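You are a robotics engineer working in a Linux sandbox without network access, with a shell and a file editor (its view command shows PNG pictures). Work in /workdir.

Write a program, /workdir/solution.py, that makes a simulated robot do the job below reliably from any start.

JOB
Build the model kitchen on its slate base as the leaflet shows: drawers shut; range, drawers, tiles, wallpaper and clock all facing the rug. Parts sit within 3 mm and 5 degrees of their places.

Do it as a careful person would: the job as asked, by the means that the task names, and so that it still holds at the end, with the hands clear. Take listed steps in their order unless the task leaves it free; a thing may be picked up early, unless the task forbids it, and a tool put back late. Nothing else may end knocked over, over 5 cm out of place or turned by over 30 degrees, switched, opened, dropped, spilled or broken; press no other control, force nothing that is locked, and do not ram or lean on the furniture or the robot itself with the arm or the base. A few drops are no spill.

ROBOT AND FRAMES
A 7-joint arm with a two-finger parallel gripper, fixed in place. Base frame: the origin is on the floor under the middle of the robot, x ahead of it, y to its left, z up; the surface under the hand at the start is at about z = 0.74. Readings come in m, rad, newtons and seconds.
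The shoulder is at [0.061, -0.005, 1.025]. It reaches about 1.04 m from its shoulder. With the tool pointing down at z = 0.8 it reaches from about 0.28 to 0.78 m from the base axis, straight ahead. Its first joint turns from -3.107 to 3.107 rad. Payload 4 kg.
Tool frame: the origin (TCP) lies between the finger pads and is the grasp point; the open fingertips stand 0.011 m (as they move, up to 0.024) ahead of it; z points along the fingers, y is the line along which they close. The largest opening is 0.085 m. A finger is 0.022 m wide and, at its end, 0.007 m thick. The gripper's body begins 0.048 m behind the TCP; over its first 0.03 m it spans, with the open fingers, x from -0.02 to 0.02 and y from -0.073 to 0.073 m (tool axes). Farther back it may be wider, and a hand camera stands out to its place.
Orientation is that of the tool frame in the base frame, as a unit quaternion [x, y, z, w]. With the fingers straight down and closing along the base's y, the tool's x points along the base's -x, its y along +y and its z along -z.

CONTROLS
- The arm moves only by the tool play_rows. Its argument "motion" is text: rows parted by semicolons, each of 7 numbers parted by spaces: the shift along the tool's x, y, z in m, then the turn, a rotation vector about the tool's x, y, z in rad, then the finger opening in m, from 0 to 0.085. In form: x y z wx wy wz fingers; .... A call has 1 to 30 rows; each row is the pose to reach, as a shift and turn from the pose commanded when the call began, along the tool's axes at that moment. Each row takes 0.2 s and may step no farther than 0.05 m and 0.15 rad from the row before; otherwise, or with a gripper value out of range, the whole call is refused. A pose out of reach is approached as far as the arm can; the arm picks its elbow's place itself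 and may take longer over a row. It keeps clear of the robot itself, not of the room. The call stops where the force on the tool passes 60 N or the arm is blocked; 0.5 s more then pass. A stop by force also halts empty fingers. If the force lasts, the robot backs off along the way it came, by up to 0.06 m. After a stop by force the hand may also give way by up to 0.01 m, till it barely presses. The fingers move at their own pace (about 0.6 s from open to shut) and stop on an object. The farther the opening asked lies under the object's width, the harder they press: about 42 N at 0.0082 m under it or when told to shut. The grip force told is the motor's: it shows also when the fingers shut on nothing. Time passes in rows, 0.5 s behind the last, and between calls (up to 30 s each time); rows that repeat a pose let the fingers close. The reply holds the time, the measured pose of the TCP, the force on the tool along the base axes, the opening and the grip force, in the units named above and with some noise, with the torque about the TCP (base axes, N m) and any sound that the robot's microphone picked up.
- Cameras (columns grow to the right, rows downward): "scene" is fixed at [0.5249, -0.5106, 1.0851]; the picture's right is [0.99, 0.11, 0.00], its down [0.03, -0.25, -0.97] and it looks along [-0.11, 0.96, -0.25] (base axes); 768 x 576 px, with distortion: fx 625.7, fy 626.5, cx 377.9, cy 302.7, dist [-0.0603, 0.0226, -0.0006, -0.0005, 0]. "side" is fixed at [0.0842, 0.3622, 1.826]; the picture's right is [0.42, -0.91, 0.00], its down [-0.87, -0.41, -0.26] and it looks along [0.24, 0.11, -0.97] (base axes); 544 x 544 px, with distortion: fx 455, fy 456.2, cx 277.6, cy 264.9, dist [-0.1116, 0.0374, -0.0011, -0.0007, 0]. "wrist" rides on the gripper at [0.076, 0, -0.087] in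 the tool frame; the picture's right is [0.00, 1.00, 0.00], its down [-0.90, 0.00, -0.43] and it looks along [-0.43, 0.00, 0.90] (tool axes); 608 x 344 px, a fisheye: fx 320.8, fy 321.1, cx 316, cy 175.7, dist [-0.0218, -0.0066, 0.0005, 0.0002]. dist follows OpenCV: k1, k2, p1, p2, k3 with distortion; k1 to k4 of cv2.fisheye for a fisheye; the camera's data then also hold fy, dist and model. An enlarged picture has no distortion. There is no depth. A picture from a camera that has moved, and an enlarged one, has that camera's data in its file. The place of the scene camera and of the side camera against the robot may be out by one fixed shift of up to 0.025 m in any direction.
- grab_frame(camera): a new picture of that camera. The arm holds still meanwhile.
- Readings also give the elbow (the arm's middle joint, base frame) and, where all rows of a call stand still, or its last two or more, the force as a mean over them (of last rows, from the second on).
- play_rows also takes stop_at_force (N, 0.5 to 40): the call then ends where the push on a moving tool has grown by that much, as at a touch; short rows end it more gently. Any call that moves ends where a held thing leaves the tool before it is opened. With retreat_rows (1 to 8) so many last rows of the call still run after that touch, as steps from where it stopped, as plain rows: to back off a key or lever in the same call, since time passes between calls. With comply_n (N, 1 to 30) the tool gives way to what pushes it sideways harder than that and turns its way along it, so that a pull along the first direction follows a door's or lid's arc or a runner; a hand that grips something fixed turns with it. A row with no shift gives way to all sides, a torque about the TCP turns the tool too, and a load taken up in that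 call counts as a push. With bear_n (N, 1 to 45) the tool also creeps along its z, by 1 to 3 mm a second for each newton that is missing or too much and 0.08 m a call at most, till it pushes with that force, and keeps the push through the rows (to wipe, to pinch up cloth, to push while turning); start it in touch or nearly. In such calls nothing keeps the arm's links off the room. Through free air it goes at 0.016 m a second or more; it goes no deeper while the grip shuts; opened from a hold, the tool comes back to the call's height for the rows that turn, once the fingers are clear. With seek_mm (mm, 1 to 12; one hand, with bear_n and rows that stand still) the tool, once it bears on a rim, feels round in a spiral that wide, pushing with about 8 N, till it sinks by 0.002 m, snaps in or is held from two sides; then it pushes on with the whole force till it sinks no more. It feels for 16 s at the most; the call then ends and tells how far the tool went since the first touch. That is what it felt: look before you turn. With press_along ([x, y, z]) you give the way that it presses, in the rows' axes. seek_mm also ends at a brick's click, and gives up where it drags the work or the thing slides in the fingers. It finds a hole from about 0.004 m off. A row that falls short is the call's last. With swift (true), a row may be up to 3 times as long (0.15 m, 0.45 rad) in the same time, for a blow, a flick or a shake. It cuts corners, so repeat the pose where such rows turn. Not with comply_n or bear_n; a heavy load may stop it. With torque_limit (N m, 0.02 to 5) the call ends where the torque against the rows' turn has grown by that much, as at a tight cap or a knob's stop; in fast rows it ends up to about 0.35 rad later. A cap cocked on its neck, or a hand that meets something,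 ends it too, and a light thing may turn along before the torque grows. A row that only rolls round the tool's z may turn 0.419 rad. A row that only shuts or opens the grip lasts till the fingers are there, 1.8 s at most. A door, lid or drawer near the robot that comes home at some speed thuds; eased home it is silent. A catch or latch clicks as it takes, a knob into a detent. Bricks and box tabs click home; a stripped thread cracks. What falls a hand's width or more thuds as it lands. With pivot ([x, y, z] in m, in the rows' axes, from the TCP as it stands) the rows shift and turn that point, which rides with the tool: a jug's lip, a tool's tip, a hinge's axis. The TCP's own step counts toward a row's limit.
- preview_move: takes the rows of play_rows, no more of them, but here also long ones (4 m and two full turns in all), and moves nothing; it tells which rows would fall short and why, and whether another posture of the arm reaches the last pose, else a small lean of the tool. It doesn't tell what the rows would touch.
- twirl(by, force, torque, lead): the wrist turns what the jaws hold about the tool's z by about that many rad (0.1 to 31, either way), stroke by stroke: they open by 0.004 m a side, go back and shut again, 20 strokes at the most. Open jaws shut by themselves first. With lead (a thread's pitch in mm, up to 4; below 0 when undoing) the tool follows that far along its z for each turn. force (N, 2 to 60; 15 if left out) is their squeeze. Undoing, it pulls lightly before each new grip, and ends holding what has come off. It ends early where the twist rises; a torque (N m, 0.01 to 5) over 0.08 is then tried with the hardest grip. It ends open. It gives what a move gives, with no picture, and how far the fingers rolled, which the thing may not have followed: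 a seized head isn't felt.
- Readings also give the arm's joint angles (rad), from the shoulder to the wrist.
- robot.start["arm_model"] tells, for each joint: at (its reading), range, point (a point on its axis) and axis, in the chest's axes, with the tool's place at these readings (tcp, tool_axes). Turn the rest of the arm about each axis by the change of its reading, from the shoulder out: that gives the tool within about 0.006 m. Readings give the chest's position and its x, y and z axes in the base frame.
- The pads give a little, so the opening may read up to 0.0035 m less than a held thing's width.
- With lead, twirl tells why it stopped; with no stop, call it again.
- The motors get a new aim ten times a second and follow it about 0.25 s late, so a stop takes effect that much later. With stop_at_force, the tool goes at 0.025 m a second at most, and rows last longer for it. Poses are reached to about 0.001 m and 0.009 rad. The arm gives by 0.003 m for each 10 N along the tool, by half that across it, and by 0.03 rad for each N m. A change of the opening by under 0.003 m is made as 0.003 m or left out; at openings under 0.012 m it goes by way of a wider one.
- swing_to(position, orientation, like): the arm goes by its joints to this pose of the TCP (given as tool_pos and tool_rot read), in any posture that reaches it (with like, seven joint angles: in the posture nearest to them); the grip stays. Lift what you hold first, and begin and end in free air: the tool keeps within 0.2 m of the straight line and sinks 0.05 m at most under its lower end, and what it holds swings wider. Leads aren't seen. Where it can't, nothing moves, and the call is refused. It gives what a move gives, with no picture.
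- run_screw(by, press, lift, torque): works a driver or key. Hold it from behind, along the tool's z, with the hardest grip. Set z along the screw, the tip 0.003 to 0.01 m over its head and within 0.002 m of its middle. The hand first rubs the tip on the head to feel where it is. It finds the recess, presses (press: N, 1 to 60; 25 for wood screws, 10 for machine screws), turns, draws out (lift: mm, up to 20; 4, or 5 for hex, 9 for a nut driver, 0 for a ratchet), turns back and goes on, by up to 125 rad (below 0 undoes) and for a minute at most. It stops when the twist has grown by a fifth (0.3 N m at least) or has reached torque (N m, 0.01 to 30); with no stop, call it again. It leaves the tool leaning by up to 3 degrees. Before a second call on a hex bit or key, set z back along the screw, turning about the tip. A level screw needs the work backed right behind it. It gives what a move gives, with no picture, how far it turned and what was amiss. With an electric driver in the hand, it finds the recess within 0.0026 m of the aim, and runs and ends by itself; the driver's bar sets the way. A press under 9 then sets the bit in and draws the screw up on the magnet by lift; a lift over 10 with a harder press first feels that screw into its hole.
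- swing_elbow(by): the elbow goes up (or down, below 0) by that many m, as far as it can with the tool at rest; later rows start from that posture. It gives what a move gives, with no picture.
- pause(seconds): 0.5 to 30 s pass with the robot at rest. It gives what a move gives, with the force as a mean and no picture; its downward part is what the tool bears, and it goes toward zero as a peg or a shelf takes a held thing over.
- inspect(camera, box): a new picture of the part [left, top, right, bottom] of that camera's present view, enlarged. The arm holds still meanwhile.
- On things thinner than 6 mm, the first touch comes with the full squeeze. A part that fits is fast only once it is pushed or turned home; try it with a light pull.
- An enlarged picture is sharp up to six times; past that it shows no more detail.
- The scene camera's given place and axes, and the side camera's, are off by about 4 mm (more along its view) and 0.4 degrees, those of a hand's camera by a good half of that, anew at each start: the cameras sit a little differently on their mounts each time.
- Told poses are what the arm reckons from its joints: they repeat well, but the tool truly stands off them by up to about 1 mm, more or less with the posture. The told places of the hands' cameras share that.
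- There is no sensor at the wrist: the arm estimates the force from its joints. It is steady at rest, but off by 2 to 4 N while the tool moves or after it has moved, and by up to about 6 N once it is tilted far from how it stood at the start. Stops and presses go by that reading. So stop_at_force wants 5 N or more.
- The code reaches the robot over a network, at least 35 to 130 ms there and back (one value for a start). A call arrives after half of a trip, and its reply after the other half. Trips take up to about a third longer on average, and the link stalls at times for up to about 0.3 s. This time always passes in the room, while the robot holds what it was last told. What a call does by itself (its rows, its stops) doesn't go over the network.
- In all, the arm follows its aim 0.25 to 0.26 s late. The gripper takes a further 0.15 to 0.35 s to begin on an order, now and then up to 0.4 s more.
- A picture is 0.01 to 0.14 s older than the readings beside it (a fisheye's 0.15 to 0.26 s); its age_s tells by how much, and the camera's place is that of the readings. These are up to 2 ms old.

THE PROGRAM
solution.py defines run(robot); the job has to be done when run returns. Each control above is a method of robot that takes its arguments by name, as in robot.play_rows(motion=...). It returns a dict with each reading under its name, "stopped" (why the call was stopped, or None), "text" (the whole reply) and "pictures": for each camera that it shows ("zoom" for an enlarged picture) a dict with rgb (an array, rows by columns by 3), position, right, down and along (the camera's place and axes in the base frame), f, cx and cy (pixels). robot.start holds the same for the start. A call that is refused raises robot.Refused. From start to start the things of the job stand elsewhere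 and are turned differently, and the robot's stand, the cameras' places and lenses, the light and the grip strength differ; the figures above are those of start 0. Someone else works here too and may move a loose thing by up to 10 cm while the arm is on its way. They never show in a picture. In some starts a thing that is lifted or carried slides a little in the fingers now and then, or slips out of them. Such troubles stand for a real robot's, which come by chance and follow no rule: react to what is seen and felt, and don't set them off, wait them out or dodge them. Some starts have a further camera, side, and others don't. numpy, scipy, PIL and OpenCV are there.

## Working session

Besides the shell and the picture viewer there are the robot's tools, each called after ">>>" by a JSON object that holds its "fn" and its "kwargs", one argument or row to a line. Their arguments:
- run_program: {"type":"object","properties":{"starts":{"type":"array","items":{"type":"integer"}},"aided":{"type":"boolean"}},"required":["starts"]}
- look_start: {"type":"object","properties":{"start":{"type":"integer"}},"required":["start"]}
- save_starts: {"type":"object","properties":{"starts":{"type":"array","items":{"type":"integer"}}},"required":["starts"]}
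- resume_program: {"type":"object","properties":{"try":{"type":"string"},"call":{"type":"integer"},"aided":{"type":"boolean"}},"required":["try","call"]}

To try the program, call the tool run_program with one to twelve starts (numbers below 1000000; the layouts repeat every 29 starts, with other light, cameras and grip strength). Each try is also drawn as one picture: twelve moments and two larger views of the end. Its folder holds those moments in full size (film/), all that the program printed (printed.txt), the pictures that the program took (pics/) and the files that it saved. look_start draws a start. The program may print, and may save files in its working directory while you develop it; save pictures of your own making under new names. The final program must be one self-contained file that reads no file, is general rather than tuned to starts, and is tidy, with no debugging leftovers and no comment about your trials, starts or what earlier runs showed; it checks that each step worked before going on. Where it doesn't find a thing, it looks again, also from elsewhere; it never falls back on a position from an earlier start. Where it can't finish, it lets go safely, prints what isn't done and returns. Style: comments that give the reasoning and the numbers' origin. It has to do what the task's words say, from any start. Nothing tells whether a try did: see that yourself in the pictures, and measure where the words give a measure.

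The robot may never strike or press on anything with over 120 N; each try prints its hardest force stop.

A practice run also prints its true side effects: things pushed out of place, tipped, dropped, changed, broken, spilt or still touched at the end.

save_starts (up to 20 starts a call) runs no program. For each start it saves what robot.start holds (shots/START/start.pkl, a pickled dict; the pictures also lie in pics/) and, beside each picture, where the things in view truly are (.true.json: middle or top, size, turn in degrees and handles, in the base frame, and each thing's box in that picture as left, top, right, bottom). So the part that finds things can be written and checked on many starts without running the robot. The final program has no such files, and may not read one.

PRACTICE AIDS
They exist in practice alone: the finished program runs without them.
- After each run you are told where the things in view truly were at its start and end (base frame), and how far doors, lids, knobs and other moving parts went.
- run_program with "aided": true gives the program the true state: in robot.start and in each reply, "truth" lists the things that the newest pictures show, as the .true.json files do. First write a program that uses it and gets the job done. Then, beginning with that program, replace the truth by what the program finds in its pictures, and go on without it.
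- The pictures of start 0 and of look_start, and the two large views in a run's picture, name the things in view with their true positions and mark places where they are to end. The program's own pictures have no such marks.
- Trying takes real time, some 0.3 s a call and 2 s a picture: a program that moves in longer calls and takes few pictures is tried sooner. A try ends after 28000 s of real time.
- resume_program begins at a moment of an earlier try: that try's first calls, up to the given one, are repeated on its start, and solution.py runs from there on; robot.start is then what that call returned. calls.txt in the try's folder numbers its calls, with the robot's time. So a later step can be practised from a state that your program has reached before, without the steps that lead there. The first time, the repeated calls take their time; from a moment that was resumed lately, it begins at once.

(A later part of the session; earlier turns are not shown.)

```bash
cd /workdir; cat src/g_scout.py src/h_grasp.py
```

```text
# ---------------------------------------------------------------- moving about and taking stock

TALLEST = 1.015  # the leaflet's top is at 1.004
OVER_PARTS = TABLE + 0.09  # no loose part is higher than 77 mm
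CARRY = TABLE + 0.008  # what slips out of the fingers should not fall far
SURE, LIKELY, POSSIBLE = 0.66, 0.5, 0.33  # grades: parts get 0.55 to 0.9, bare table and shadows under 0.45
FALLEN = 0.52  # the least grade of a fit in all six ways; chance gets nearer to it
TOPS = BASE, RACK, CARCASS, WORKTOP, RANGE, MANTEL


def around(X, half, count=3):
    """A level square of points."""
    steps = np.linspace(-half, half, count)
    return X + np.array([(x, y, 0) for x in steps for y in steps])


class Scout:
    """Moves the hand through the free room, and finds out with its camera what stands where."""

    def __init__(self, robot):
        self.robot, self.arm, self.world = robot, Arm(robot), World()
        self.floor = TALLEST  # the hand stays above this between tasks
        self.held, self.hold = None, None  # the thing in the fingers and its pose in the tool frame
        self.base, self.table_tones = None, None

    def load(self):
        openings = [self.arm.opening] if self.held or abs(self.arm.opening - self.arm.grip) < 3 * MM else [self.arm.opening, self.arm.grip]
        return [(hand(opening), np.eye(4)) for opening in openings] + ([(self.held.shape, self.hold)] if self.held else [])

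    def move(self, poses, **options):
        if not self.arm.follow(poses, **options):
            log("STOP", self.arm.reply["joint angles"], joints(poses[-1]), polar(poses[-1]), apart(poses[-1], self.arm.tool))  # DEV
            raise Trouble(f"the arm stopped ({self.arm.stop})")

    def go(self, goal, margin=LOW_MARGIN):
        """Takes the hand to that pose through free room; what it holds stays low where it can."""
        if np.abs(self.arm.reply["joint angles"][2]) > 1 or min(self.arm.reply["joint angles"][k] for k in (1, 3, 5)) < 0:
            log("UNFOLD", self.arm.reply["joint angles"])  # DEV
            self.unfold(polar(self.arm.aim)[0])
        way = self.held and self.world.low_route(self.arm.aim, goal, self.load(), CARRY, margin)
        log("  low way", way and (len(way), round(max(T[2, 3] for T in way) - goal[2, 3], 3))) if self.held else None  # DEV
        way = way or sum(self.world.route(self.arm.aim, goal, self.load(), self.floor), [])
        for stretch in np.array_split(way, 1 + len(way) // 9):
            self.move(stretch)
            # The arm lets its elbow drift sideways, which would cost reach.
            if abs(self.arm.reply["joint angles"][2]) > 0.35:
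                before = self.arm.reply["joint angles"][2]  # DEV
                self.arm.note(self.robot.swing_elbow(by=0.2))
                log("  elbow", before, self.arm.reply["joint angles"]) if abs(before) > 0.7 or abs(self.arm.reply["joint angles"][2]) > 0.3 else None  # DEV

    def look(self, points, far, towards=EZ, half=1.0, but=()):
        self.go(self.world.viewpoint(points, far, towards, self.arm.aim, self.floor, but))
        return self.arm.picture(points.mean(0), half)

    def looks(self, wishes):
        """Takes those of the looks that the arm can get to."""
        views = []
        for wish in wishes:
            try:
                views.append(self.look(*wish))
            except Trouble as trouble:
                log("look skipped:", trouble)  # DEV
                continue
        return views

    def unfold(self, bearing):
        """Lifts the hand and brings the arm into the posture that joints() plans with."""
        self.arm.follow([moved(self.arm.aim, EZ * max(1.1 - self.arm.aim[2, 3], 0))])
        T = from_polar([bearing, 0.48, 1.1, 0, -0.3, 0])
        self.arm.note(self.robot.swing_to(position=T[:3, 3].tolist(), like=joints(T).tolist(),
                                          orientation=Rotation.from_matrix(T[:3, :3]).as_quat().tolist()))
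        self.arm.aim = T

    def find_base(self):
        """Looks for the base where the fixed camera is aimed, then ever farther to both sides."""
        scene = self.robot.start["pictures"]["scene"]
        bearing = polar(pose(scene["position"] + scene["along"] * (TABLE - scene["position"][2]) / scene["along"][2]))[0]
        self.world.things.append(Thing(Kind("scene camera", Shape([box(-80, 80, -80, 80, -350, 80)], step=20)), pose(scene["position"])))
        self.unfold(bearing)
        for offset in (0, 1.1, -1.1):
            middle = np.clip(bearing + offset, -2.4, 2.4)
            spots = [from_polar([middle + aside, 0.53, TABLE, 0, 0, 0]) for aside in (-0.45, 0, 0.45)]
            views = self.looks((around(T[:3, 3], 0.1), 0.4, EZ + 0.3 * T[:3, 0]) for T in spots)
            chart = Chart(views, flat(*SHOULDER[:2], TABLE, middle) @ flat(0.15, -0.6, 0), (0.7, 1.2), cell=2.5 * MM)
            for _, place in chart.candidates(BASE.shape, BASE.upright, 2 * np.pi, 0)[:2]:
                # The camera's mount is not known yet, so one view is fitted on its own, in all six ways.
                poses = [place @ spin(EZ * way) @ BASE.upright for way in (0, np.pi)]
                view = best_views(BASE.shape, poses[0], views, (), 1)
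                T, share, _ = max((refine(BASE.shape, T, view, (6, 5, 4, 3, 2, 1.5, 1.5), (0.01,) * 3 + (0.02, 0.02, 0.05)) for T in poses),
                                  key=lambda fit: fit.share)
                if share > 0.5:
                    return flat(*T[:2, 3], TABLE + BASE_HEIGHT, yaw_of(T)), views
        raise Trouble("the base was not found")

    def calibrate(self, B, views, gazes):
        """Adds views of the base from all sides, and works out from them where the camera truly sits on the hand."""
        for far, lean, side, roll in gazes:
            R = from_polar([polar(B)[0], 0, 0, side, -lean, roll])[:3, :3]
            T = pose(B[:3, 3] - R @ (CAMERA[:3, 3] + far * SIGHT), R)
            T = moved(T, EZ * max(self.floor + 0.015 - T[2, 3], 0))
            if joints(T) is not None and self.world.clearance([(hand(WIDE_OPEN), T)], 0.02) > CRUISE_MARGIN:
                self.go(T)
                views.append(self.arm.picture(B[:3, 3], 0.16))
        self.arm.mount[:], B, agreed = calibrate(BASE.shape, B, views)
        log("calibrated", agreed, self.arm.mount[:3, 3] / MM, turn_of(self.arm.mount) / DEG, B[:3, 3] / MM, yaw_of(B) / DEG)  # DEV
        if agreed < 4:
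            raise Trouble("the views of the base do not agree")
        return B

    def fence(self, name, inward, offset):
        self.world.fences[name] = self.base.T[:3, :3] @ inward, apply(self.base.T, -np.multiply(inward, offset))

    def take_stock(self):
        """Finds the tall things from high up, looks behind them, and then finds the loose parts."""
        B, views = self.find_base()
        self.base = self.world.add(BASE, self.calibrate(B, views, [(0.35, 0, 0, roll) for roll in (1.3, 2.6, -1.3, -2.6)]))
        B = pose((*self.base.T[:2, 3], TABLE), self.base.T[:3, :3])
        # The kit lies within half a metre of the base; the room beyond that is never looked at.
        self.fence("left", EX, 0.59)
        self.fence("right", -EX, 0.59)
        self.fence("back", -EY, 0.3)
        area = B @ flat(-0.6, -0.21, 0), (1.14, 0.62)
        row = (-0.45, -0.27, -0.09, 0.09, 0.27, 0.43)
        spots = [(x, -0.04, 0) for x in row] + [(x, 0.2, 0) for x in row[::-1]] + [(x, 0.22, 0.1) for x in (-0.3, -0.05, 0.25)]
        views += self.looks((around(apply(B, spot), 0.08), 0.36, EZ - 8 * spot[2] * B[:3, 1]) for spot in spots)
        chart = Chart(views, *area, self.world.bodies(), 2 * MM)
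        self.table_tones = np.median(chart.tones[chart.seen], 0)
        for kind in (FULL_RACK, LEAFLET):
            found = sightings(kind, chart, self.table_tones, self.world.bodies(), 6, facing=SHOULDER)
            log(kind.name, [(round(g, 2), apply(inv(B), T[:3, 3])[:2] / MM) for g, T in found])  # DEV
            if not found or found[0][0] < POSSIBLE:
                raise Trouble(f"the {kind.name} was not found")
            if kind is FULL_RACK:
                for part, T in {RACK: np.eye(4), **IN_RACK}.items():
                    self.world.add(part, found[0][1] @ T)
            else:  # its foot stands on the table, so the room's wall is no nearer than that
                self.fence("back", -EY, apply(inv(B) @ self.world.add(kind, found[0][1]).T, kind.shape.corners)[:, 1].max())
        self.floor = OVER_PARTS
        # Only views from another distance tell a shift of the camera from a tilt.
        self.base.T = self.calibrate(self.base.T, views, [(0.19, 0, 0, roll) for roll in (0, 1.4, 2.8, -1.4, -2.8)])
        views += self.look_behind(views, apply(B, [(x, y, 0.01) for x in np.arange(-0.48, 0.43, 0.02) for y in np.arange(-0.16, 0.39, 0.02)]))
        self.arm.tag = "examine"  # DEV
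        self.find(STOCK, Chart(views, *area, self.world.bodies()))
        for _ in range(2):
            if all(self.missing(kind) <= 0 for kind in STOCK if kind not in (NUT, HINGE)):
                break
            self.find(STOCK, self.chart(self.comb(*self.whole_table()), *self.whole_table()))
        # What things stand on is table, and a table is convex.
        feet = np.vstack([apply(T, shape.corners) for shape, T in self.world.bodies()])
        self.world.table = ConvexHull(feet[feet[:, 2] < TABLE + 0.01, :2]).equations

    def look_behind(self, views, points):
        """Further views of those points that fewer than two views show."""
        bodies, more = self.world.bodies(), []
        points = np.array([X for X in points if not misplaced(VASE.shape, pose(X), bodies)])
        shown = sum(view.shows(points, bodies, 20) & (np.linalg.norm(points - view.eye, axis=1) < 0.55) for view in views)
        for _ in range(6):
            missed = points[shown < 2]
            near = np.linalg.norm(missed[:, None] - missed, axis=2) < 0.09
            if not len(missed) or near.sum(1).max() < 6:
                break
            patch = missed[near[near.sum(1).argmax()]]
            aside = unit(self.world.random.normal(size=3))
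            for view in self.looks([(patch, 0.28, EZ + 0.3 * aside)]):
                more.append(view)
                shown = shown + view.shows(points, bodies, 20)
            shown = shown + 0.5 * (np.linalg.norm(points - patch.mean(0), axis=1) < 0.09)  # gives up on what stays hidden
        return more

    def comb(self, corner, size):
        """Fresh views of an area from close by, each from a side of its own."""
        xs, ys = (np.linspace(0, s, 2 * int(np.ceil(s / 0.17)) + 1)[1::2] for s in size)
        spots = [apply(corner, (x, y, 0.01)) for k, y in enumerate(ys) for x in xs[::1 - 2 * (k % 2)]]
        spots = [X for X in spots if not misplaced(VASE.shape, pose(X), [thing.body for thing in self.world.all(LEAFLET)])] or spots
        spots *= 3 if len(spots) == 1 else 1
        sides = [turn(EZ * a) @ EX for a in self.world.random.uniform(0, 7) + 2.2 * np.arange(len(spots))]
        return self.looks((around(X, 0.07), 0.26, EZ + 0.3 * side) for X, side in zip(spots, sides))

    def chart(self, views, corner, size, level=TABLE):
        taller = [(shape, T) for shape, T in self.world.bodies() if level == TABLE or apply(T, shape.corners)[:, 2].max() > level + 8 * MM]
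        return Chart(views, corner @ flat(-0.03, -0.03, level - TABLE), np.add(size, 0.06), taller, 1.2 * MM)

    def whole_table(self):
        return self.base.T @ flat(-0.52, -0.19, -BASE_HEIGHT), (0.96, 0.58)

    def missing(self, kind):
        return STOCK[kind] - len(self.world.all(kind))

    def find(self, kinds, chart):
        """Adds what is missing of these kinds to the world, after a closer look where there is doubt."""
        for kind in kinds:
            if self.missing(kind) <= 0:
                continue
            for grade, T in sightings(kind, chart, self.table_tones, self.world.bodies(), self.missing(kind) + 4):
                if self.missing(kind) <= 0 or grade < POSSIBLE or misplaced(kind.shape, T, self.world.bodies()):
                    continue
                seen, first = kind, grade  # DEV
                seen = kind
                if kind in (NUT, HINGE):
                    if grade < 0.45:
                        continue
                elif grade < SURE or kind is LID:
                    grade, seen, T = self.examine(kind, T)
                log(f"{kind.name} {first:.2f} -> {seen.name} {grade:.2f}", apply(inv(self.base.T), T[:3, 3])[:2] / MM)  # DEV
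                if grade > LIKELY or seen in (NUT, HINGE) and grade > 0.4:
                    self.world.add(seen, T)

    def examine(self, kind, T):
        """Looks at a doubtful find from close by; returns the grade, kind and pose that suit it best."""
        X, radius, bodies = apply(T, kind.shape.middle), kind.shape.radius, self.world.bodies()
        aside = np.cross(EZ, unit(X - SHOULDER))
        views = self.looks((around(X, radius / 2), 0.2 + radius, EZ + side * aside, radius + 0.04) for side in (-0.3, 0.3))
        chart = Chart(views, pose((*(X[:2] - radius - 0.025), TABLE)), (2 * radius + 0.05,) * 2, bodies, MM)
        rivals = [rival for rival in STOCK if self.missing(rival) > 0 and 0.6 < rival.shape.radius / radius < 1.6]
        found = [(grade, rival, U) for rival in rivals for grade, U in sightings(rival, chart, self.table_tones, bodies, 2)]
        return max(found, key=lambda find: find[0], default=(0, kind, T))

    def hunt(self, kind, views, corner, size, ruled_out):
        """Searches the views for a thing that has fallen: on any of its sides, on the table or on top of something."""
        shape, bodies, middle, found = kind.shape, self.world.bodies(), apply(corner, (*np.divide(size, 2), 0)), []
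        tops = [apply(thing.T, thing.shape.solids[0])[:, 2].max() for thing in self.world.things
                if thing.kind in TOPS and np.linalg.norm(thing.centre - middle) < thing.shape.radius + np.linalg.norm(size) / 2]
        for level in [TABLE, *{round(top / LAYER): top for top in tops}.values()]:
            chart = self.chart(views, corner, size, level)
            found += [find for rest in kind.rests for find in sightings(kind, chart, self.table_tones, bodies, 2, rest)]
        found, best = [(grade, apply(T, shape.middle), T) for grade, T in sorted(found, key=lambda find: -find[0])], (FALLEN, None)
        for _ in range(3):
            found = [find for find in found if all(np.linalg.norm(find[1] - X) > 0.015 for X in ruled_out)]
            if not found or found[0][0] < 0.8 * POSSIBLE or best[0] > SURE:
                break
            X, turned = found[0][1], self.world.random.uniform(0, 7)
            first = len(SAVED)  # DEV
            close = self.looks((around(X, shape.radius / 2), 0.15 + shape.radius, EZ + 0.45 * turn(EZ * (turned + 2.1 * k)) @ EX, shape.radius + 0.03)
                               for k in range(3))
            seeds = [T for _, Y, T in found if np.linalg.norm(Y - X) < shape.radius][:5]
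            grade, T = settle(kind, seeds, close, self.table_tones, bodies)
            log(f"hunt#{first} {kind.name} {found[0][0]:.2f} -> {grade:.2f}", apply(inv(self.base.T) @ T, shape.middle) / MM, "up", T[2, :3])  # DEV
            for entry in SAVED[first:]:  # DEV
                entry["fits"] = [(kind.name, T)]  # DEV
            best = max(best, (grade, T), key=lambda entry: entry[0])
            ruled_out.append(X)
        if best[1] is not None:
            self.world.add(kind, best[1])

    def recover_from(self, kind, X, fallen):
        """Finds a part again that was last known to be at X: round there, farther off, then all over the table."""
        wanted, ruled_out = self.missing(kind) - 1, []
        areas = [(pose((X[0] - half, X[1] - half, TABLE)), (2 * half, 2 * half)) for half in (0.08, 0.16)[1 - fallen:]]
        for area in areas + [self.whole_table()]:
            views = self.comb(*area)
            if not fallen:
                self.find([kind], self.chart(views, *area))
            if self.missing(kind) > wanted:
                self.hunt(kind, views, *area, ruled_out)
            if self.missing(kind) <= wanted:
                return


# ---------------------------------------------------------------- choosing a grasp

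TIP_CLEARANCE = 1.8 * MM  # over what a part stands on; the tool truly stands up to 1 mm off its told pose
SKEWS = np.arange(-32, 33, 4) * DEG  # for things that the hand reaches only when it leans across the pads
PAD_WIDTH, PAD_LENGTH, PAD_THICKNESS = 22 * MM, 37.5 * MM, 7 * MM


class Grasp(NamedTuple):
    cost: float
    G: np.ndarray  # the tool's pose in the part's frame
    axis: np.ndarray  # the part's axis that the pads close along
    width: float
    openings: tuple  # to come with, the roomiest first
    skew: float  # of the pads against the faces; the part turns by that once it is free to


def grasps(kind, ups, skews=(0,), pinches=None):
    """Ways to take a part that keep the fingertips off what it stands on; `ups` are the part's axes that point up."""
    found = []
    for number, (axis, block) in enumerate(pinches or PINCHES[kind]):
        lo, hi = block.min(0) * MM, block.max(0) * MM
        middle, width = (lo + hi) / 2, (hi - lo) @ axis
        faces = np.array(list(itertools.product(*(np.linspace(a, b, 2 if k else 5) for a, b, k in zip(lo, hi, axis))))) - middle
        for pitch, skew in itertools.product(np.arange(-180, 180, 7.5) * DEG, skews):
            z = turn(axis * pitch) @ -EZ
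            R = np.c_[np.cross(axis, z), axis, z] @ turn(EX * skew)
            lean = max(np.arccos(np.clip(-R[:, 2] @ up, -1, 1)) for up in ups)
            if lean > 61 * DEG:
                continue
            x, y, z = (faces @ R).T
            # A skewed hand dips one fingertip the deeper the wider it opens, so it opens only just enough.
            openings = tuple(min(w, WIDE_OPEN) for w in (np.ptp(y) + np.array([0.012, 0.006]) if skew else width + np.array([0.02, 0.009])))
            aside = np.arange(-12, 13) * MM
            depth = np.full(len(aside), z.max() + 3 * MM)
            for up in ups:
                ux, uy, uz = up @ R
                room = middle @ up - (kind.shape.corners @ up).min() - TIP_CLEARANCE - PAD_WIDTH / 2 * abs(ux)
                depth = np.minimum(depth, (room + aside * ux - (openings[-1] / 2 + PAD_THICKNESS) * abs(uy)) / -uz)
            inside = np.minimum(PAD_WIDTH / 2 - np.abs(x - aside[:, None]), depth[:, None] - z)
            inside = np.clip(np.minimum(inside, PAD_LENGTH + z - depth[:, None]) / (3 * MM), 0, 1)
            cover = np.minimum(*(inside[:, faces @ axis * side > 0].mean(1) for side in (1, -1)))
            k = np.argmax(cover - 2 * np.abs(aside))
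            if cover[k] > 0.15:
                G = pose(middle + R @ [aside[k], 0, depth[k] - fingertip(width)], R)
                cost = 0.6 * lean + 0.5 * (1 - cover[k]) + 0.12 * number + 2 * abs(skew)
                found += [Grasp(cost, G @ spin(EZ * flip), axis, width, openings, -skew if flip else skew) for flip in (0, np.pi)]
    return sorted(found, key=lambda grasp: grasp.cost)


def alike(kind, T):
    """The poses in which the thing looks just as it does in this one."""
    return [T @ spin(EZ * a) for a in np.linspace(0, 2 * np.pi, (kind.turns or 24) if abs(T[2, 2]) > 0.9 else 1, endpoint=False)]


def strain(T):
    """How near the arm is to its limits there; infinite beyond them."""
    q = joints(T)
    if q is None:
        return np.inf
    return 0.05 * abs(q[6]) + 0.5 * max(abs(q[6]) - 2.6, 0) + 0.5 * max(0.7 - q[3], 0) + max(0.5 - q[5], 0) + max(0.2 - q[1], 0)


class Plan(NamedTuple):
    cost: float
    grasp: Grasp
    source: np.ndarray  # the part's pose, turned to suit the grasp if it looks the same that way
    target: np.ndarray
    opening: float  # at the source
    release: float  # opening at the target


def easiest(world, thing, poses, grasp, openings, way):
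    """Among these poses of the thing, the one where the grasp is easiest to make; `way` lists shifts that the hand comes by."""
    best = np.inf, None, None
    strains = [max(strain(moved(T @ grasp.G, shift)) for shift in (way[0], way[-1])) for T in poses]
    for k in np.argsort(strains):
        for number, opening in enumerate(openings):
            if strains[k] + 0.1 * number >= best[0]:
                break
            hands = [(hand(opening), moved(poses[k] @ grasp.G, shift)) for shift in way]
            if lowest(hands) < TABLE + MM or min(gap(*body, thing.shape, poses[k], MM) for body in hands) < MM:
                continue
            room = world.clearance(hands, 10 * MM, [thing])
            cost = strains[k] + 0.1 * number + 0.6 * (1 - room / (10 * MM))
            if room > 1.2 * MM and cost < best[0]:
                best = cost, poses[k], opening
    return best


STRAIGHT_UP = np.outer([0, 0.012, 0.025, 0.04, 0.06, 0.085], EZ)


def feasible(world, thing, T, options):
    """The best few of the grasps that can be made on the thing at that pose."""
    good = (grasp for grasp in options if easiest(world, thing, alike(thing.kind, T), grasp, grasp.openings, STRAIGHT_UP)[1] is not None)
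    return list(itertools.islice(good, 12))


def plan_move(world, thing, source, target, options, way=STRAIGHT_UP):
    """The best of the grasps that suits both ends, or None."""
    best = None
    for grasp in options:
        if best and grasp.cost >= best.cost:
            break
        first = easiest(world, thing, alike(thing.kind, source), grasp, grasp.openings, STRAIGHT_UP)
        if first[1] is None or best and grasp.cost + first[0] >= best.cost:
            continue
        second = easiest(world, thing, alike(thing.kind, target), aligned(grasp), grasp.width + np.array([0.012, 0.006]), way)
        if second[1] is not None and not (best and grasp.cost + first[0] + second[0] >= best.cost):
            best = Plan(grasp.cost + first[0] + second[0], grasp, first[1], second[1], first[2], second[2])
    return best


def aligned(grasp):
    """The grasp as it is once the part has turned flat against the pads."""
    tip = pose(EZ * (fingertip(grasp.width) - 8 * MM))
    return grasp._replace(G=grasp.G @ tip @ spin(EX * -grasp.skew) @ inv(tip), skew=0.0)
```

```bash
cd /workdir; cat src/i_hand.py src/j_build.py
```

```text
# ---------------------------------------------------------------- taking and setting down

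SQUEEZE = 9 * MM  # under a part's width; gives the hardest grip
TOUCH = 8.0  # N; the estimate of the force wanders by 4 N while the arm moves
SEEN = 0.5  # share of its edges that must show of a thing; chance gives up to 0.45
LIFT = EZ * 0.01
CLOSE_FIT = (2.5, 2, 1.5, 1, 0.8, 0.8)


class Lost(Trouble):
    """A thing is not where it was thought to be."""

    def __init__(self, thing, how, fallen=False):
        super().__init__(f"the {thing.kind.name} {how}")
        self.thing, self.fallen = thing, fallen


def traced(shape, T, view, others):
    """A copy of the shape with just those edges that this picture shows, exactly where it shows them.

    Fitted to a later picture, it tells how the thing has moved free of the model's own errors.
    """
    i, _, normal, offset, weight, _ = view.match(shape, T, 0.8 * MM, others)
    trace = copy.copy(shape)
    trace.p, trace.sharp, trace.planes = shape.p.copy(), np.zeros(len(shape.p), bool), []
    trace.p[i] += (normal * offset[:, None]) @ T[:3, :3]
    trace.sharp[i] = weight > 0.3
    return trace


def pad_slack(hold, shift, twist):
    """Slack (see refine) of a held thing, which can only slide and turn between the pads."""
    axis = np.abs(hold[1, :3])
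    return np.r_[shift * np.sqrt(np.maximum(1 - axis ** 2, 0)) + 0.2 * MM * axis, twist * axis + 0.002]


class Handler(Scout):
    """Takes things, carries them and sets them down, checking each step with the wrist camera."""

    def __init__(self, robot):
        super().__init__(robot)
        self.trace = None  # the held thing's edges as they were last seen
        self.way_back = []  # the poses by which the hand came in among the things

    def picture(self, X, half):
        view = self.arm.picture(X, half)
        if self.held:
            view.blockers.append((self.held.shape, view.tool @ self.hold))
        return view

    def view_of(self, thing, margin=0.012):
        return self.picture(thing.centre, min(thing.shape.radius + margin, 0.12))

    def fit(self, thing, views, T=None, reaches=CLOSE_FIT):
        """Measures a thing whose height is known. A panel stands in a slot, where it can lean."""
        T = thing.T if T is None else T
        slack, poses = level_slack(T, 3 * MM, 0.06 * (thing.kind.turns != ROUND or abs(T[2, 2]) < 0.9)), [T]
        if thing.kind in IN_RACK:
            slack, poses = (2 * MM, 0.5 * MM, 0, 0.01, 0, 0.005), [flat(*T[:3, 3], yaw_of(T)) @ spin(EX * lean * DEG) for lean in range(-2, 3)]
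        fit = max((refine(thing.shape, U, views, reaches, slack, self.world.bodies(thing)) for U in poses), key=lambda fit: fit.share)
        log(f"  fit#{len(SAVED) - 1} {thing.kind.name} {fit.share:.2f} {fit.length / MM:.0f}", (fit.T[:3, 3] - T[:3, 3]) / MM, f"{yaw_of(fit.T @ inv(T)) / DEG:.1f}", f"lean {fit.T[2, 1] / DEG:.2f}" if thing.kind in IN_RACK else "")  # DEV
        SAVED[-1].setdefault("fits", []).append((thing.kind.name, fit.T))  # DEV
        return fit

    def study(self, thing):
        """Measures a loose thing and its neighbours from two sides, which also tells its front from its back."""
        shape, front = thing.shape, -thing.T[:3, 1] if thing.kind.turns == 1 else np.cross(EZ, unit(thing.centre - SHOULDER))
        self.arm.tag = "study"  # DEV
        views = self.looks((around(thing.centre, shape.radius / 2), 0.17 + shape.radius, EZ + side * front, shape.radius + 0.04, [thing])
                           for side in (0.6, -0.6))
        poses = [thing.T] + [thing.T @ pose(shape.middle, turn(thing.T[2, :3] * np.pi)) @ pose(-shape.middle)] * (thing.kind.turns == 1)
        fit = max((self.fit(thing, views, T, (4, 3) + CLOSE_FIT) for T in poses), key=lambda fit: fit.evidence)
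        if fit.share < SEEN:
            raise Lost(thing, "has been moved")
        thing.T = fit.T
        for other in self.world.things:
            if other is not thing and other.kind in STOCK and other.place is None and np.linalg.norm(other.centre - thing.centre) < 0.11:
                fit = self.fit(other, views)
                if fit.share > 0.65 and fit.length > 5 * other.shape.radius:
                    other.T = fit.T

    def enter(self, T, **options):
        """A straight move in among the things, noted so that it can be undone."""
        self.way_back.append(self.arm.aim)
        self.move([T], **options)

    def back_out(self):
        while self.way_back:
            self.move([self.way_back.pop()], stride=0.02)

    def reach_for(self, thing, plan):
        """Brings the open fingers round the thing, looking at it again from each step on the way."""
        G, thing.T, views = plan.grasp.G, plan.source, []
        self.arm.tag = "take"  # DEV
        self.arm.grip = plan.opening
        self.go(moved(thing.T @ G, STRAIGHT_UP[-1]))
        above = apply(thing.T, thing.shape.corners)[:, 2].max() + 8 * MM - lowest([(hand(plan.opening), thing.T @ G)])
        for height in (min(above, 0.055), 0, None):
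            views.append(self.view_of(thing))
            last = self.fit(thing, views[-1:])
            if last.share < SEEN or apart(last.T, thing.T)[0] > 3 * MM:
                raise Lost(thing, "has been moved")
            thing.T = self.fit(thing, views).T
            if height is not None:
                self.enter(moved(thing.T @ G, EZ * height), **({} if height else {"stop_at_force": TOUCH}))

    def take(self, thing, plan):
        grasp = plan.grasp
        self.reach_for(thing, plan)
        self.arm.set_grip(grasp.width - SQUEEZE)
        view = self.view_of(thing)
        log("  gripped", round(self.arm.opening / MM, 1), grasp.width / MM, self.arm.reply["grasp_force"], self.arm.force)  # DEV
        if abs(self.arm.opening - grasp.width) > 3.5 * MM:
            raise Lost(thing, "is not in the fingers", True)
        if grasp.skew:
            hold = self.seek_hold(thing.shape, view, inv(aligned(grasp).G), (-8, -4, 0, 4), self.world.bodies(thing)).T
        else:  # it still stands on the table, which fixes its height and tilt
            fit = self.fit(thing, [view])
            if fit.share < SEEN:
                raise Lost(thing, "has tipped in the fingers", True)
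            hold = inv(view.tool) @ fit.T
        self.world.things.remove(thing)
        self.held, self.hold, self.way_back = thing, hold, []
        self.trace = traced(thing.shape, view.tool @ hold, view, self.world.bodies())
        self.move([moved(self.arm.aim, LIFT)])

    def seek_hold(self, shape, view, hold, slides, others):
        """The best fit in the tool frame, after sliding by about one of `slides` (mm) and turning either way."""
        tries = [moved(spin(EY * twist * DEG) @ hold, EZ * slide * MM) for slide in slides for twist in (0, -5, 5, -10, 10)]
        fit = max((refine(shape, view.tool @ T, [view], (2, 1.5, 1, 0.6, 0.4, 0.4), pad_slack(hold, 2 * MM, 0.04), others) for T in tries),
                  key=lambda fit: fit.share)
        SAVED[-1].setdefault("fits", []).append((self.held.kind.name, fit.T)) if self.held else None  # DEV
        return fit._replace(T=inv(view.tool) @ fit.T)

    def check_hold(self):
        """Notices whether the held thing has slid in the fingers, and by how much."""
        shape, others = self.held.shape, self.world.bodies()
        view = self.arm.picture(apply(self.arm.tool @ self.hold, shape.middle), min(shape.radius + 0.012, 0.12))
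        if self.arm.opening < self.arm.grip + 3 * MM:
            raise Trouble(f"the {self.held.kind.name} has slipped out of the fingers")
        still = refine(self.trace, view.tool @ self.hold, [view], (0.4,), pad_slack(self.hold, 0.1 * MM, 0.001), others)
        log(f"  held#{len(SAVED) - 1} {still.share:.2f}")  # DEV
        if still.share < 0.6:
            slid = self.seek_hold(self.trace, view, self.hold, np.arange(-5, 13, 2.5), others)
            if slid.share > max(still.share + 0.15, 0.6):
                D = slid.T @ inv(self.hold)  # DEV
                log(f"SLID {slid.share:.2f}", D[:3, 3] / MM, turn_of(D) / DEG)  # DEV
                self.hold = slid.T
            elif still.share < 0.45:
                raise Trouble(f"the {self.held.kind.name} does not show in the fingers")

    def steer(self, T, **options):
        """Moves the held thing to that pose, counting from where it is measured to be."""
        now = self.arm.tool @ self.hold
        small = apart(now, T)[1] < 0.008  # the arm would leave out such a turn
        self.enter(moved(self.arm.aim, T[:3, 3] - now[:3, 3]) if small else T @ inv(self.hold), **options)

    def square_up(self, T):
        """Steers to that pose with the last half degree put right too, by turning farther off and back."""
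        for _ in range(2):
            w = turn_of(inv(T) @ self.arm.tool @ self.hold) * [1, 0, 1]
            if np.linalg.norm(w) > 0.004:
                self.steer(T @ spin(unit(w) * 0.025))
            self.steer(T)

    def error(self, T):
        """How far the held thing is from that pose."""
        return (self.arm.tool @ self.hold)[:3, 3] - T[:3, 3]

    def lower(self, T):
        """Lowers the held thing to that pose and returns by how much it stays above it."""
        self.steer(moved(T, EZ * -0.5 * MM), pressing=True, stride=0.005)
        self.arm.pause()
        log("  lowered", self.error(T) / MM, self.arm.force)  # DEV
        return self.error(T)[2]

    def feel_in(self, T, depth, offsets):
        """Lowers the held thing to T, `depth` under the rim of its socket; if it stands on that, it hops to the next offset.

        The arm is soft, so it presses with 15 N at most.
        """
        up = self.arm.aim
        down = moved(up, -self.error(T) - EZ * 0.5 * MM)
        self.way_back.append(up)
        for k, offset in enumerate(offsets):
            hop = [moved(up, offsets[k - 1]), moved(up, offset)] if k else []
            self.move(hop + [moved(down, offset)], stride=0.004, pressing=True)
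            self.arm.pause()
            log("  feel", offset / MM, self.error(T) @ T[:3, :3] / MM, self.arm.force)  # DEV
            if self.error(T)[2] < depth / 2:
                return
        raise Trouble(f"the {self.held.kind.name} does not go into its place")

    def release(self, opening):
        thing, self.held = self.held, None
        thing.T = self.arm.tool @ self.hold
        self.world.things.append(thing)
        self.arm.set_grip(opening)

    def withdraw(self, thing, T):
        """Lifts the open hand off the thing, and measures on the way how that has come to rest."""
        views, self.way_back = [], []
        for height in (0.035, 0.05):
            self.move([moved(self.arm.aim, EZ * height)])
            views.append(self.view_of(thing))
        fit = self.fit(thing, views, T, (4, 3) + CLOSE_FIT)
        if fit.share < SEEN:
            raise Lost(thing, "did not stay where it was put", True)
        thing.T = fit.T

    def set_down(self, T, opening):
        thing = self.held
        self.arm.tag = "stage"  # DEV
        self.go(moved(T @ inv(self.hold), EZ * 0.025))
        for height in (0.012, 0.005):
            self.check_hold()
            self.steer(moved(T, EZ * height))
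        self.lower(T)
        self.release(opening)
        self.withdraw(thing, T)

    def free_spots(self, thing, rest):
        """Places on the table with room for the thing, the roomiest and handiest first; its front faces the robot."""
        found = []
        for x, y in itertools.product(np.arange(-0.4, 0.4, 0.02), np.arange(-0.16, 0.2, 0.02)):
            X = apply(self.base.T, (x, y, -BASE_HEIGHT))
            T = flat(*X, polar(pose(X))[0] - np.pi / 2) @ rest
            if self.world.inland(apply(T, thing.shape.corners)).min() > 0:
                room = self.world.clearance([(thing.shape, T)], 0.04, [thing])
                if room > 8 * MM:
                    found.append((abs(polar(T)[1] - 0.52) + 0.2 * np.linalg.norm(X - thing.centre) - 10 * room, T))
        spots = []
        for _, T in sorted(found, key=lambda entry: entry[0]):
            if len(spots) < 5 and all(apart(T, other)[0] > 0.05 for other in spots):
                spots.append(T)
        return spots

    def put_aside(self):
        """Sets the held thing down on the table, the right way up."""
        thing, G = self.held, inv(self.hold)
        thing.T = self.arm.tool @ self.hold
        grasp = Grasp(0, G, None, self.arm.opening, (), 0)
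        rest = max(thing.kind.rests, key=lambda rest: rest[2, :3] @ thing.T[2, :3] + 0.5 * rest[2, 2])
        for spot in self.free_spots(thing, rest):
            poses = [pose(spot[:3, 3], turn(EZ * yaw) @ spot[:3, :3]) for yaw in np.arange(8) * np.pi / 4]
            poses = [T for T in poses if self.world.clearance([(thing.shape, T)], 0.01) > 5 * MM]
            _, T, opening = easiest(self.world, thing, poses, grasp, grasp.width + np.array([0.012, 0.006]), STRAIGHT_UP)
            if T is not None:
                return self.set_down(T, opening)
        raise Trouble(f"no room to set the {thing.kind.name} down")


# ---------------------------------------------------------------- the leaflet's steps

class Place(NamedTuple):
    kind: Kind
    T: np.ndarray  # in the base's frame
    on: object  # the number of the place that it rests on; None for the base
    sink: float  # how far pegs or a slot take it in


def leaflet_places():
    places = []

    def add(kind, on, x, y, z, sink):
        places.append(Place(kind, (np.eye(4) if on is None else places[on].T) @ flat(x * MM, y * MM, z * MM), on, sink * MM))
        return len(places) - 1

    carcasses = [add(CARCASS, None, x, PEG_ROW + 2.3, 0, 7) for x in (-97, 97)]
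    for carcass, shelf in itertools.product(carcasses, (9.1, 28.6, 48.1)):
        add(DRAWER, carcass, 0, -4, shelf, 43)
    for carcass in carcasses:
        add(WORKTOP, carcass, 0, -2.3, 68.6, 4.4)
    stove = add(RANGE, None, 0, PEG_ROW, 0, 7)
    for kind, x in ((SCONES, -42), (LID, 6.2), (LID, 45.2)):
        add(kind, stove, x, 0.2, 71.5, 5.3)
    tiles = add(TILES, None, 0, TILE_SLOT, -16, 16)
    mantel = add(MANTEL, tiles, 0, 0, 122, 8)
    for kind, x, sink in ((PLANT, -64.9, 5.4), (VASE, -19.7, 5.4), (CLOCK, 60.2, 4.9)):
        add(kind, mantel, x, 0, 17.3, sink)
    add(WALL, None, 0, WALL_SLOT, -16, 16)
    return places


PLACES = leaflet_places()
PEG_PLAY = 0.3 * MM  # the holes are 0.5 mm wider than the pegs on each side
DRAWER_PLAY = 1.3 * MM  # between a drawer's sides and the shelf above
PEG_TRIES = np.vstack([np.zeros((1, 3)), lathe([(1.4 * MM, 0)], sides=6)[[0, 3, 1, 4, 2, 5]]])  # a peg's point finds a hole 1.3 mm off
PUSHING_TILT, PUSHING_GAP = 30 * DEG, 0.02  # the fingertips lead, and push at two points


class Fitter(Handler):
    """Puts parts on their pegs and drawers into their carcasses."""

    def part_at(self, number):
        return self.base if number is None else next((thing for thing in self.world.things if thing.place == number), None)

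    def target(self, place):
        """Where the part is to go: with what it rests on, but using the pegs' play so that errors do not add up."""
        ideal = self.base.T @ place.T
        if place.on is None:
            return ideal
        actual = self.part_at(place.on).T @ inv(PLACES[place.on].T) @ place.T
        return moved(actual, np.clip((ideal - actual)[:3, 3] / 2, -PEG_PLAY, PEG_PLAY) * [1, 1, 0] * (place.kind is not DRAWER))

    def shift(self, thing, T):
        """Notes a new pose of a thing, and of all that is built on it."""
        for number, place in enumerate(PLACES):
            if self.part_at(number) and self.part_at(place.on) is thing:
                self.shift(self.part_at(number), T @ inv(thing.T) @ self.part_at(number).T)
        thing.T = T

    def plan_for(self, thing, source, place):
        target, ups = self.target(place), [source[2, :3], EZ]
        if place.kind is not DRAWER:
            return plan_move(self.world, thing, source, target, grasps(thing.kind, ups))
        out = -target[:3, 1]
        for depth in (0.029, 0.023):  # the hand lets go of it half way in
            way = np.vstack([np.outer(np.linspace(0, depth + 0.012, 4), out), STRAIGHT_UP[1:] + out * (depth + 0.012)])
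            plan = plan_move(self.world, thing, source, moved(target, out * (place.sink - depth)),
                             grasps(DRAWER, ups, pinches=PINCHES[DRAWER][:1]), way)
            if plan:
                return plan
        return None

    def plan_stage(self, thing, place):
        """A move to a free spot that leaves the thing as nearly upright as can be, and handy for the next move."""
        kind, up = thing.kind, thing.T[2, :3]

        def handy(T):
            if T[2, 2] > 0.9:
                return self.plan_for(thing, T, place)
            rests = [rest for rest in kind.rests if rest[2, 2] > T[2, 2] + 0.5]
            return any(feasible(self.world, thing, T, grasps(kind, [T[2, :3], rest[2, :3]])) for rest in rests)

        for skews in ((0,), SKEWS):
            for rest in [rest for rest in kind.rests if rest[2, 2] > up[2] - 0.3]:
                options = feasible(self.world, thing, thing.T, grasps(kind, [up, rest[2, :3]], skews))
                spots = self.free_spots(thing, rest) if options else []
                for spot, yaw in itertools.product(spots, np.arange(1 if rest is kind.upright else 8) * np.pi / 4):
                    T = pose(spot[:3, 3], turn(EZ * yaw) @ spot[:3, :3])
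                    plan = plan_move(self.world, thing, thing.T, T, options)
                    if plan and handy(plan.target):
                        return plan
        return None

    def fetch(self, place):
        """Takes a loose part for that place, with a grasp that suits the place too."""
        loose = [thing for thing in self.world.all(place.kind) if thing.place is None]
        if not loose:
            raise Lost(Thing(place.kind, self.base.T), "has not been found", True)
        plans = [self.plan_for(thing, thing.T, place) for thing in loose]
        thing = loose[np.argmin([plan.cost if plan else 9 + polar(thing.T)[1] for plan, thing in zip(plans, loose)])]
        self.study(thing)
        for _ in range(4):
            plan = self.plan_for(thing, thing.T, place)
            if plan:
                log("plan", thing.kind.name, round(plan.cost, 2), plan.grasp.G[:3, 3] / MM, plan.grasp.G[:3, 2], plan.opening, plan.release)  # DEV
                self.take(thing, plan)
                return plan
            plan = self.plan_stage(thing, place)
            if not plan:
                break
            log("stage", round(plan.cost, 2), plan.grasp.G[:3, 2], plan.grasp.skew, plan.source[2, :3], plan.target[2, :3])  # DEV
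            self.take(thing, plan)
            self.set_down(plan.target, plan.release)
        raise Trouble(f"no way to take the {thing.kind.name}")

    def approach(self, place, seat, shifts):
        """Brings the held part to these shifts from its seat, measuring from each where its support is."""
        support, views = self.part_at(place.on), []
        self.go(moved(self.target(place) @ seat @ inv(self.hold), shifts[0]))
        for k, shift in enumerate(shifts):
            if k:
                self.steer(moved(self.target(place) @ seat, shift))
            self.check_hold()
            X = support.centre if support.shape.radius < 0.06 else self.target(place)[:3, 3]
            views.append(self.picture(X, min(support.shape.radius + 0.012, 0.1)))
            fit = self.fit(support, views)
            if fit.share < SEEN:
                raise Lost(support, "is not in its place", True)
            self.shift(support, fit.T)

    def seat(self, place, plan):
        thing, seat = self.held, inv(self.target(place)) @ plan.target
        self.arm.tag = "seat"  # DEV
        self.approach(place, seat, np.outer(place.sink + np.array([0.025, 0.01, 0.004]), EZ))
        target = self.target(place) @ seat
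        self.feel_in(target, place.sink, PEG_TRIES)
        self.release(plan.release)
        self.withdraw(thing, target)
        thing.T = thing.T @ inv(seat)

    def slide_in(self, place, plan):
        drawer, carcass, out = self.held, self.part_at(place.on), -self.target(place)[:3, 1]
        depth = place.sink - apart(self.target(place), plan.target)[0]
        mouth = flat(0, -place.sink, DRAWER_PLAY / 2)
        self.arm.tag = "drawer"  # DEV
        self.approach(place, mouth, [out * 0.012 + EZ * 0.04, out * 0.012 + EZ * 0.015, out * 0.005])
        # A carcass tips too easily for the arm to feel it, so the camera watches it after each short step.
        for inside in (0.003, 0.009, depth):
            T = self.target(place) @ mouth @ flat(0, inside, 0)
            self.steer(T, stride=0.004, stop_at_force=TOUCH)
            fit = self.fit(carcass, [self.view_of(carcass)])
            log("  inside", round(inside, 3), self.error(T) @ T[:3, :3] / MM, self.arm.force)  # DEV
            if fit.share < SEEN or apart(fit.T, carcass.T)[0] > 1.2 * MM or self.error(T) @ out > 1.5 * MM:
                raise Trouble("the drawer caught on the carcass")
        self.release(plan.release)
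        self.way_back = []
        self.move([moved(self.arm.aim, out * 0.025)])
        self.push_shut(drawer, place)

    def push_shut(self, drawer, place):
        carcass, shut = self.part_at(place.on), self.target(place)
        out, z = -shut[:3, 1], turn(EX * PUSHING_TILT) @ -EZ
        R = shut[:3, :3] @ np.c_[np.cross(EX, z), EX, z]
        R = max((R, R @ turn(EZ * np.pi)), key=lambda R: R[:, 1] @ self.arm.aim[:3, 1])
        corner = fingertip(PUSHING_GAP) * R[:, 2] + PAD_WIDTH / 2 * R[:, 0] * np.sign(R[2, 0])
        front = np.array([0, DRAWER.shape.lo[1], DRAWER.shape.middle[2]])
        self.arm.grip = PUSHING_GAP
        self.move([pose(apply(drawer.T, front) + out * 0.012 - corner, R)])
        if self.fit(drawer, [self.view_of(carcass, 0.03)]).share < SEEN:
            raise Lost(drawer, "has not stayed in the carcass", True)
        # The last 6 mm go by position: the base would slide at 6 N, before a stop could take effect.
        self.enter(pose(apply(shut, front) + out * 0.006 - corner, R), stride=0.005, stop_at_force=TOUCH)
        self.enter(pose(apply(shut, front) - out * 0.3 * MM - corner, R), stride=0.002, pressing=True)
        self.arm.pause()
        log("  pushed", apply(inv(shut), self.arm.tool[:3, 3] + corner) / MM - front / MM, self.arm.force)  # DEV
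        drawer.T, views, self.way_back = shut, [], []
        for shift in (out * 0.015, out * 0.015 + EZ * 0.06):
            self.move([moved(self.arm.aim, shift)])
            views.append(self.view_of(carcass))
        self.shift(carcass, self.fit(carcass, views).T)
        drawer.T = self.fit(drawer, views).T
```

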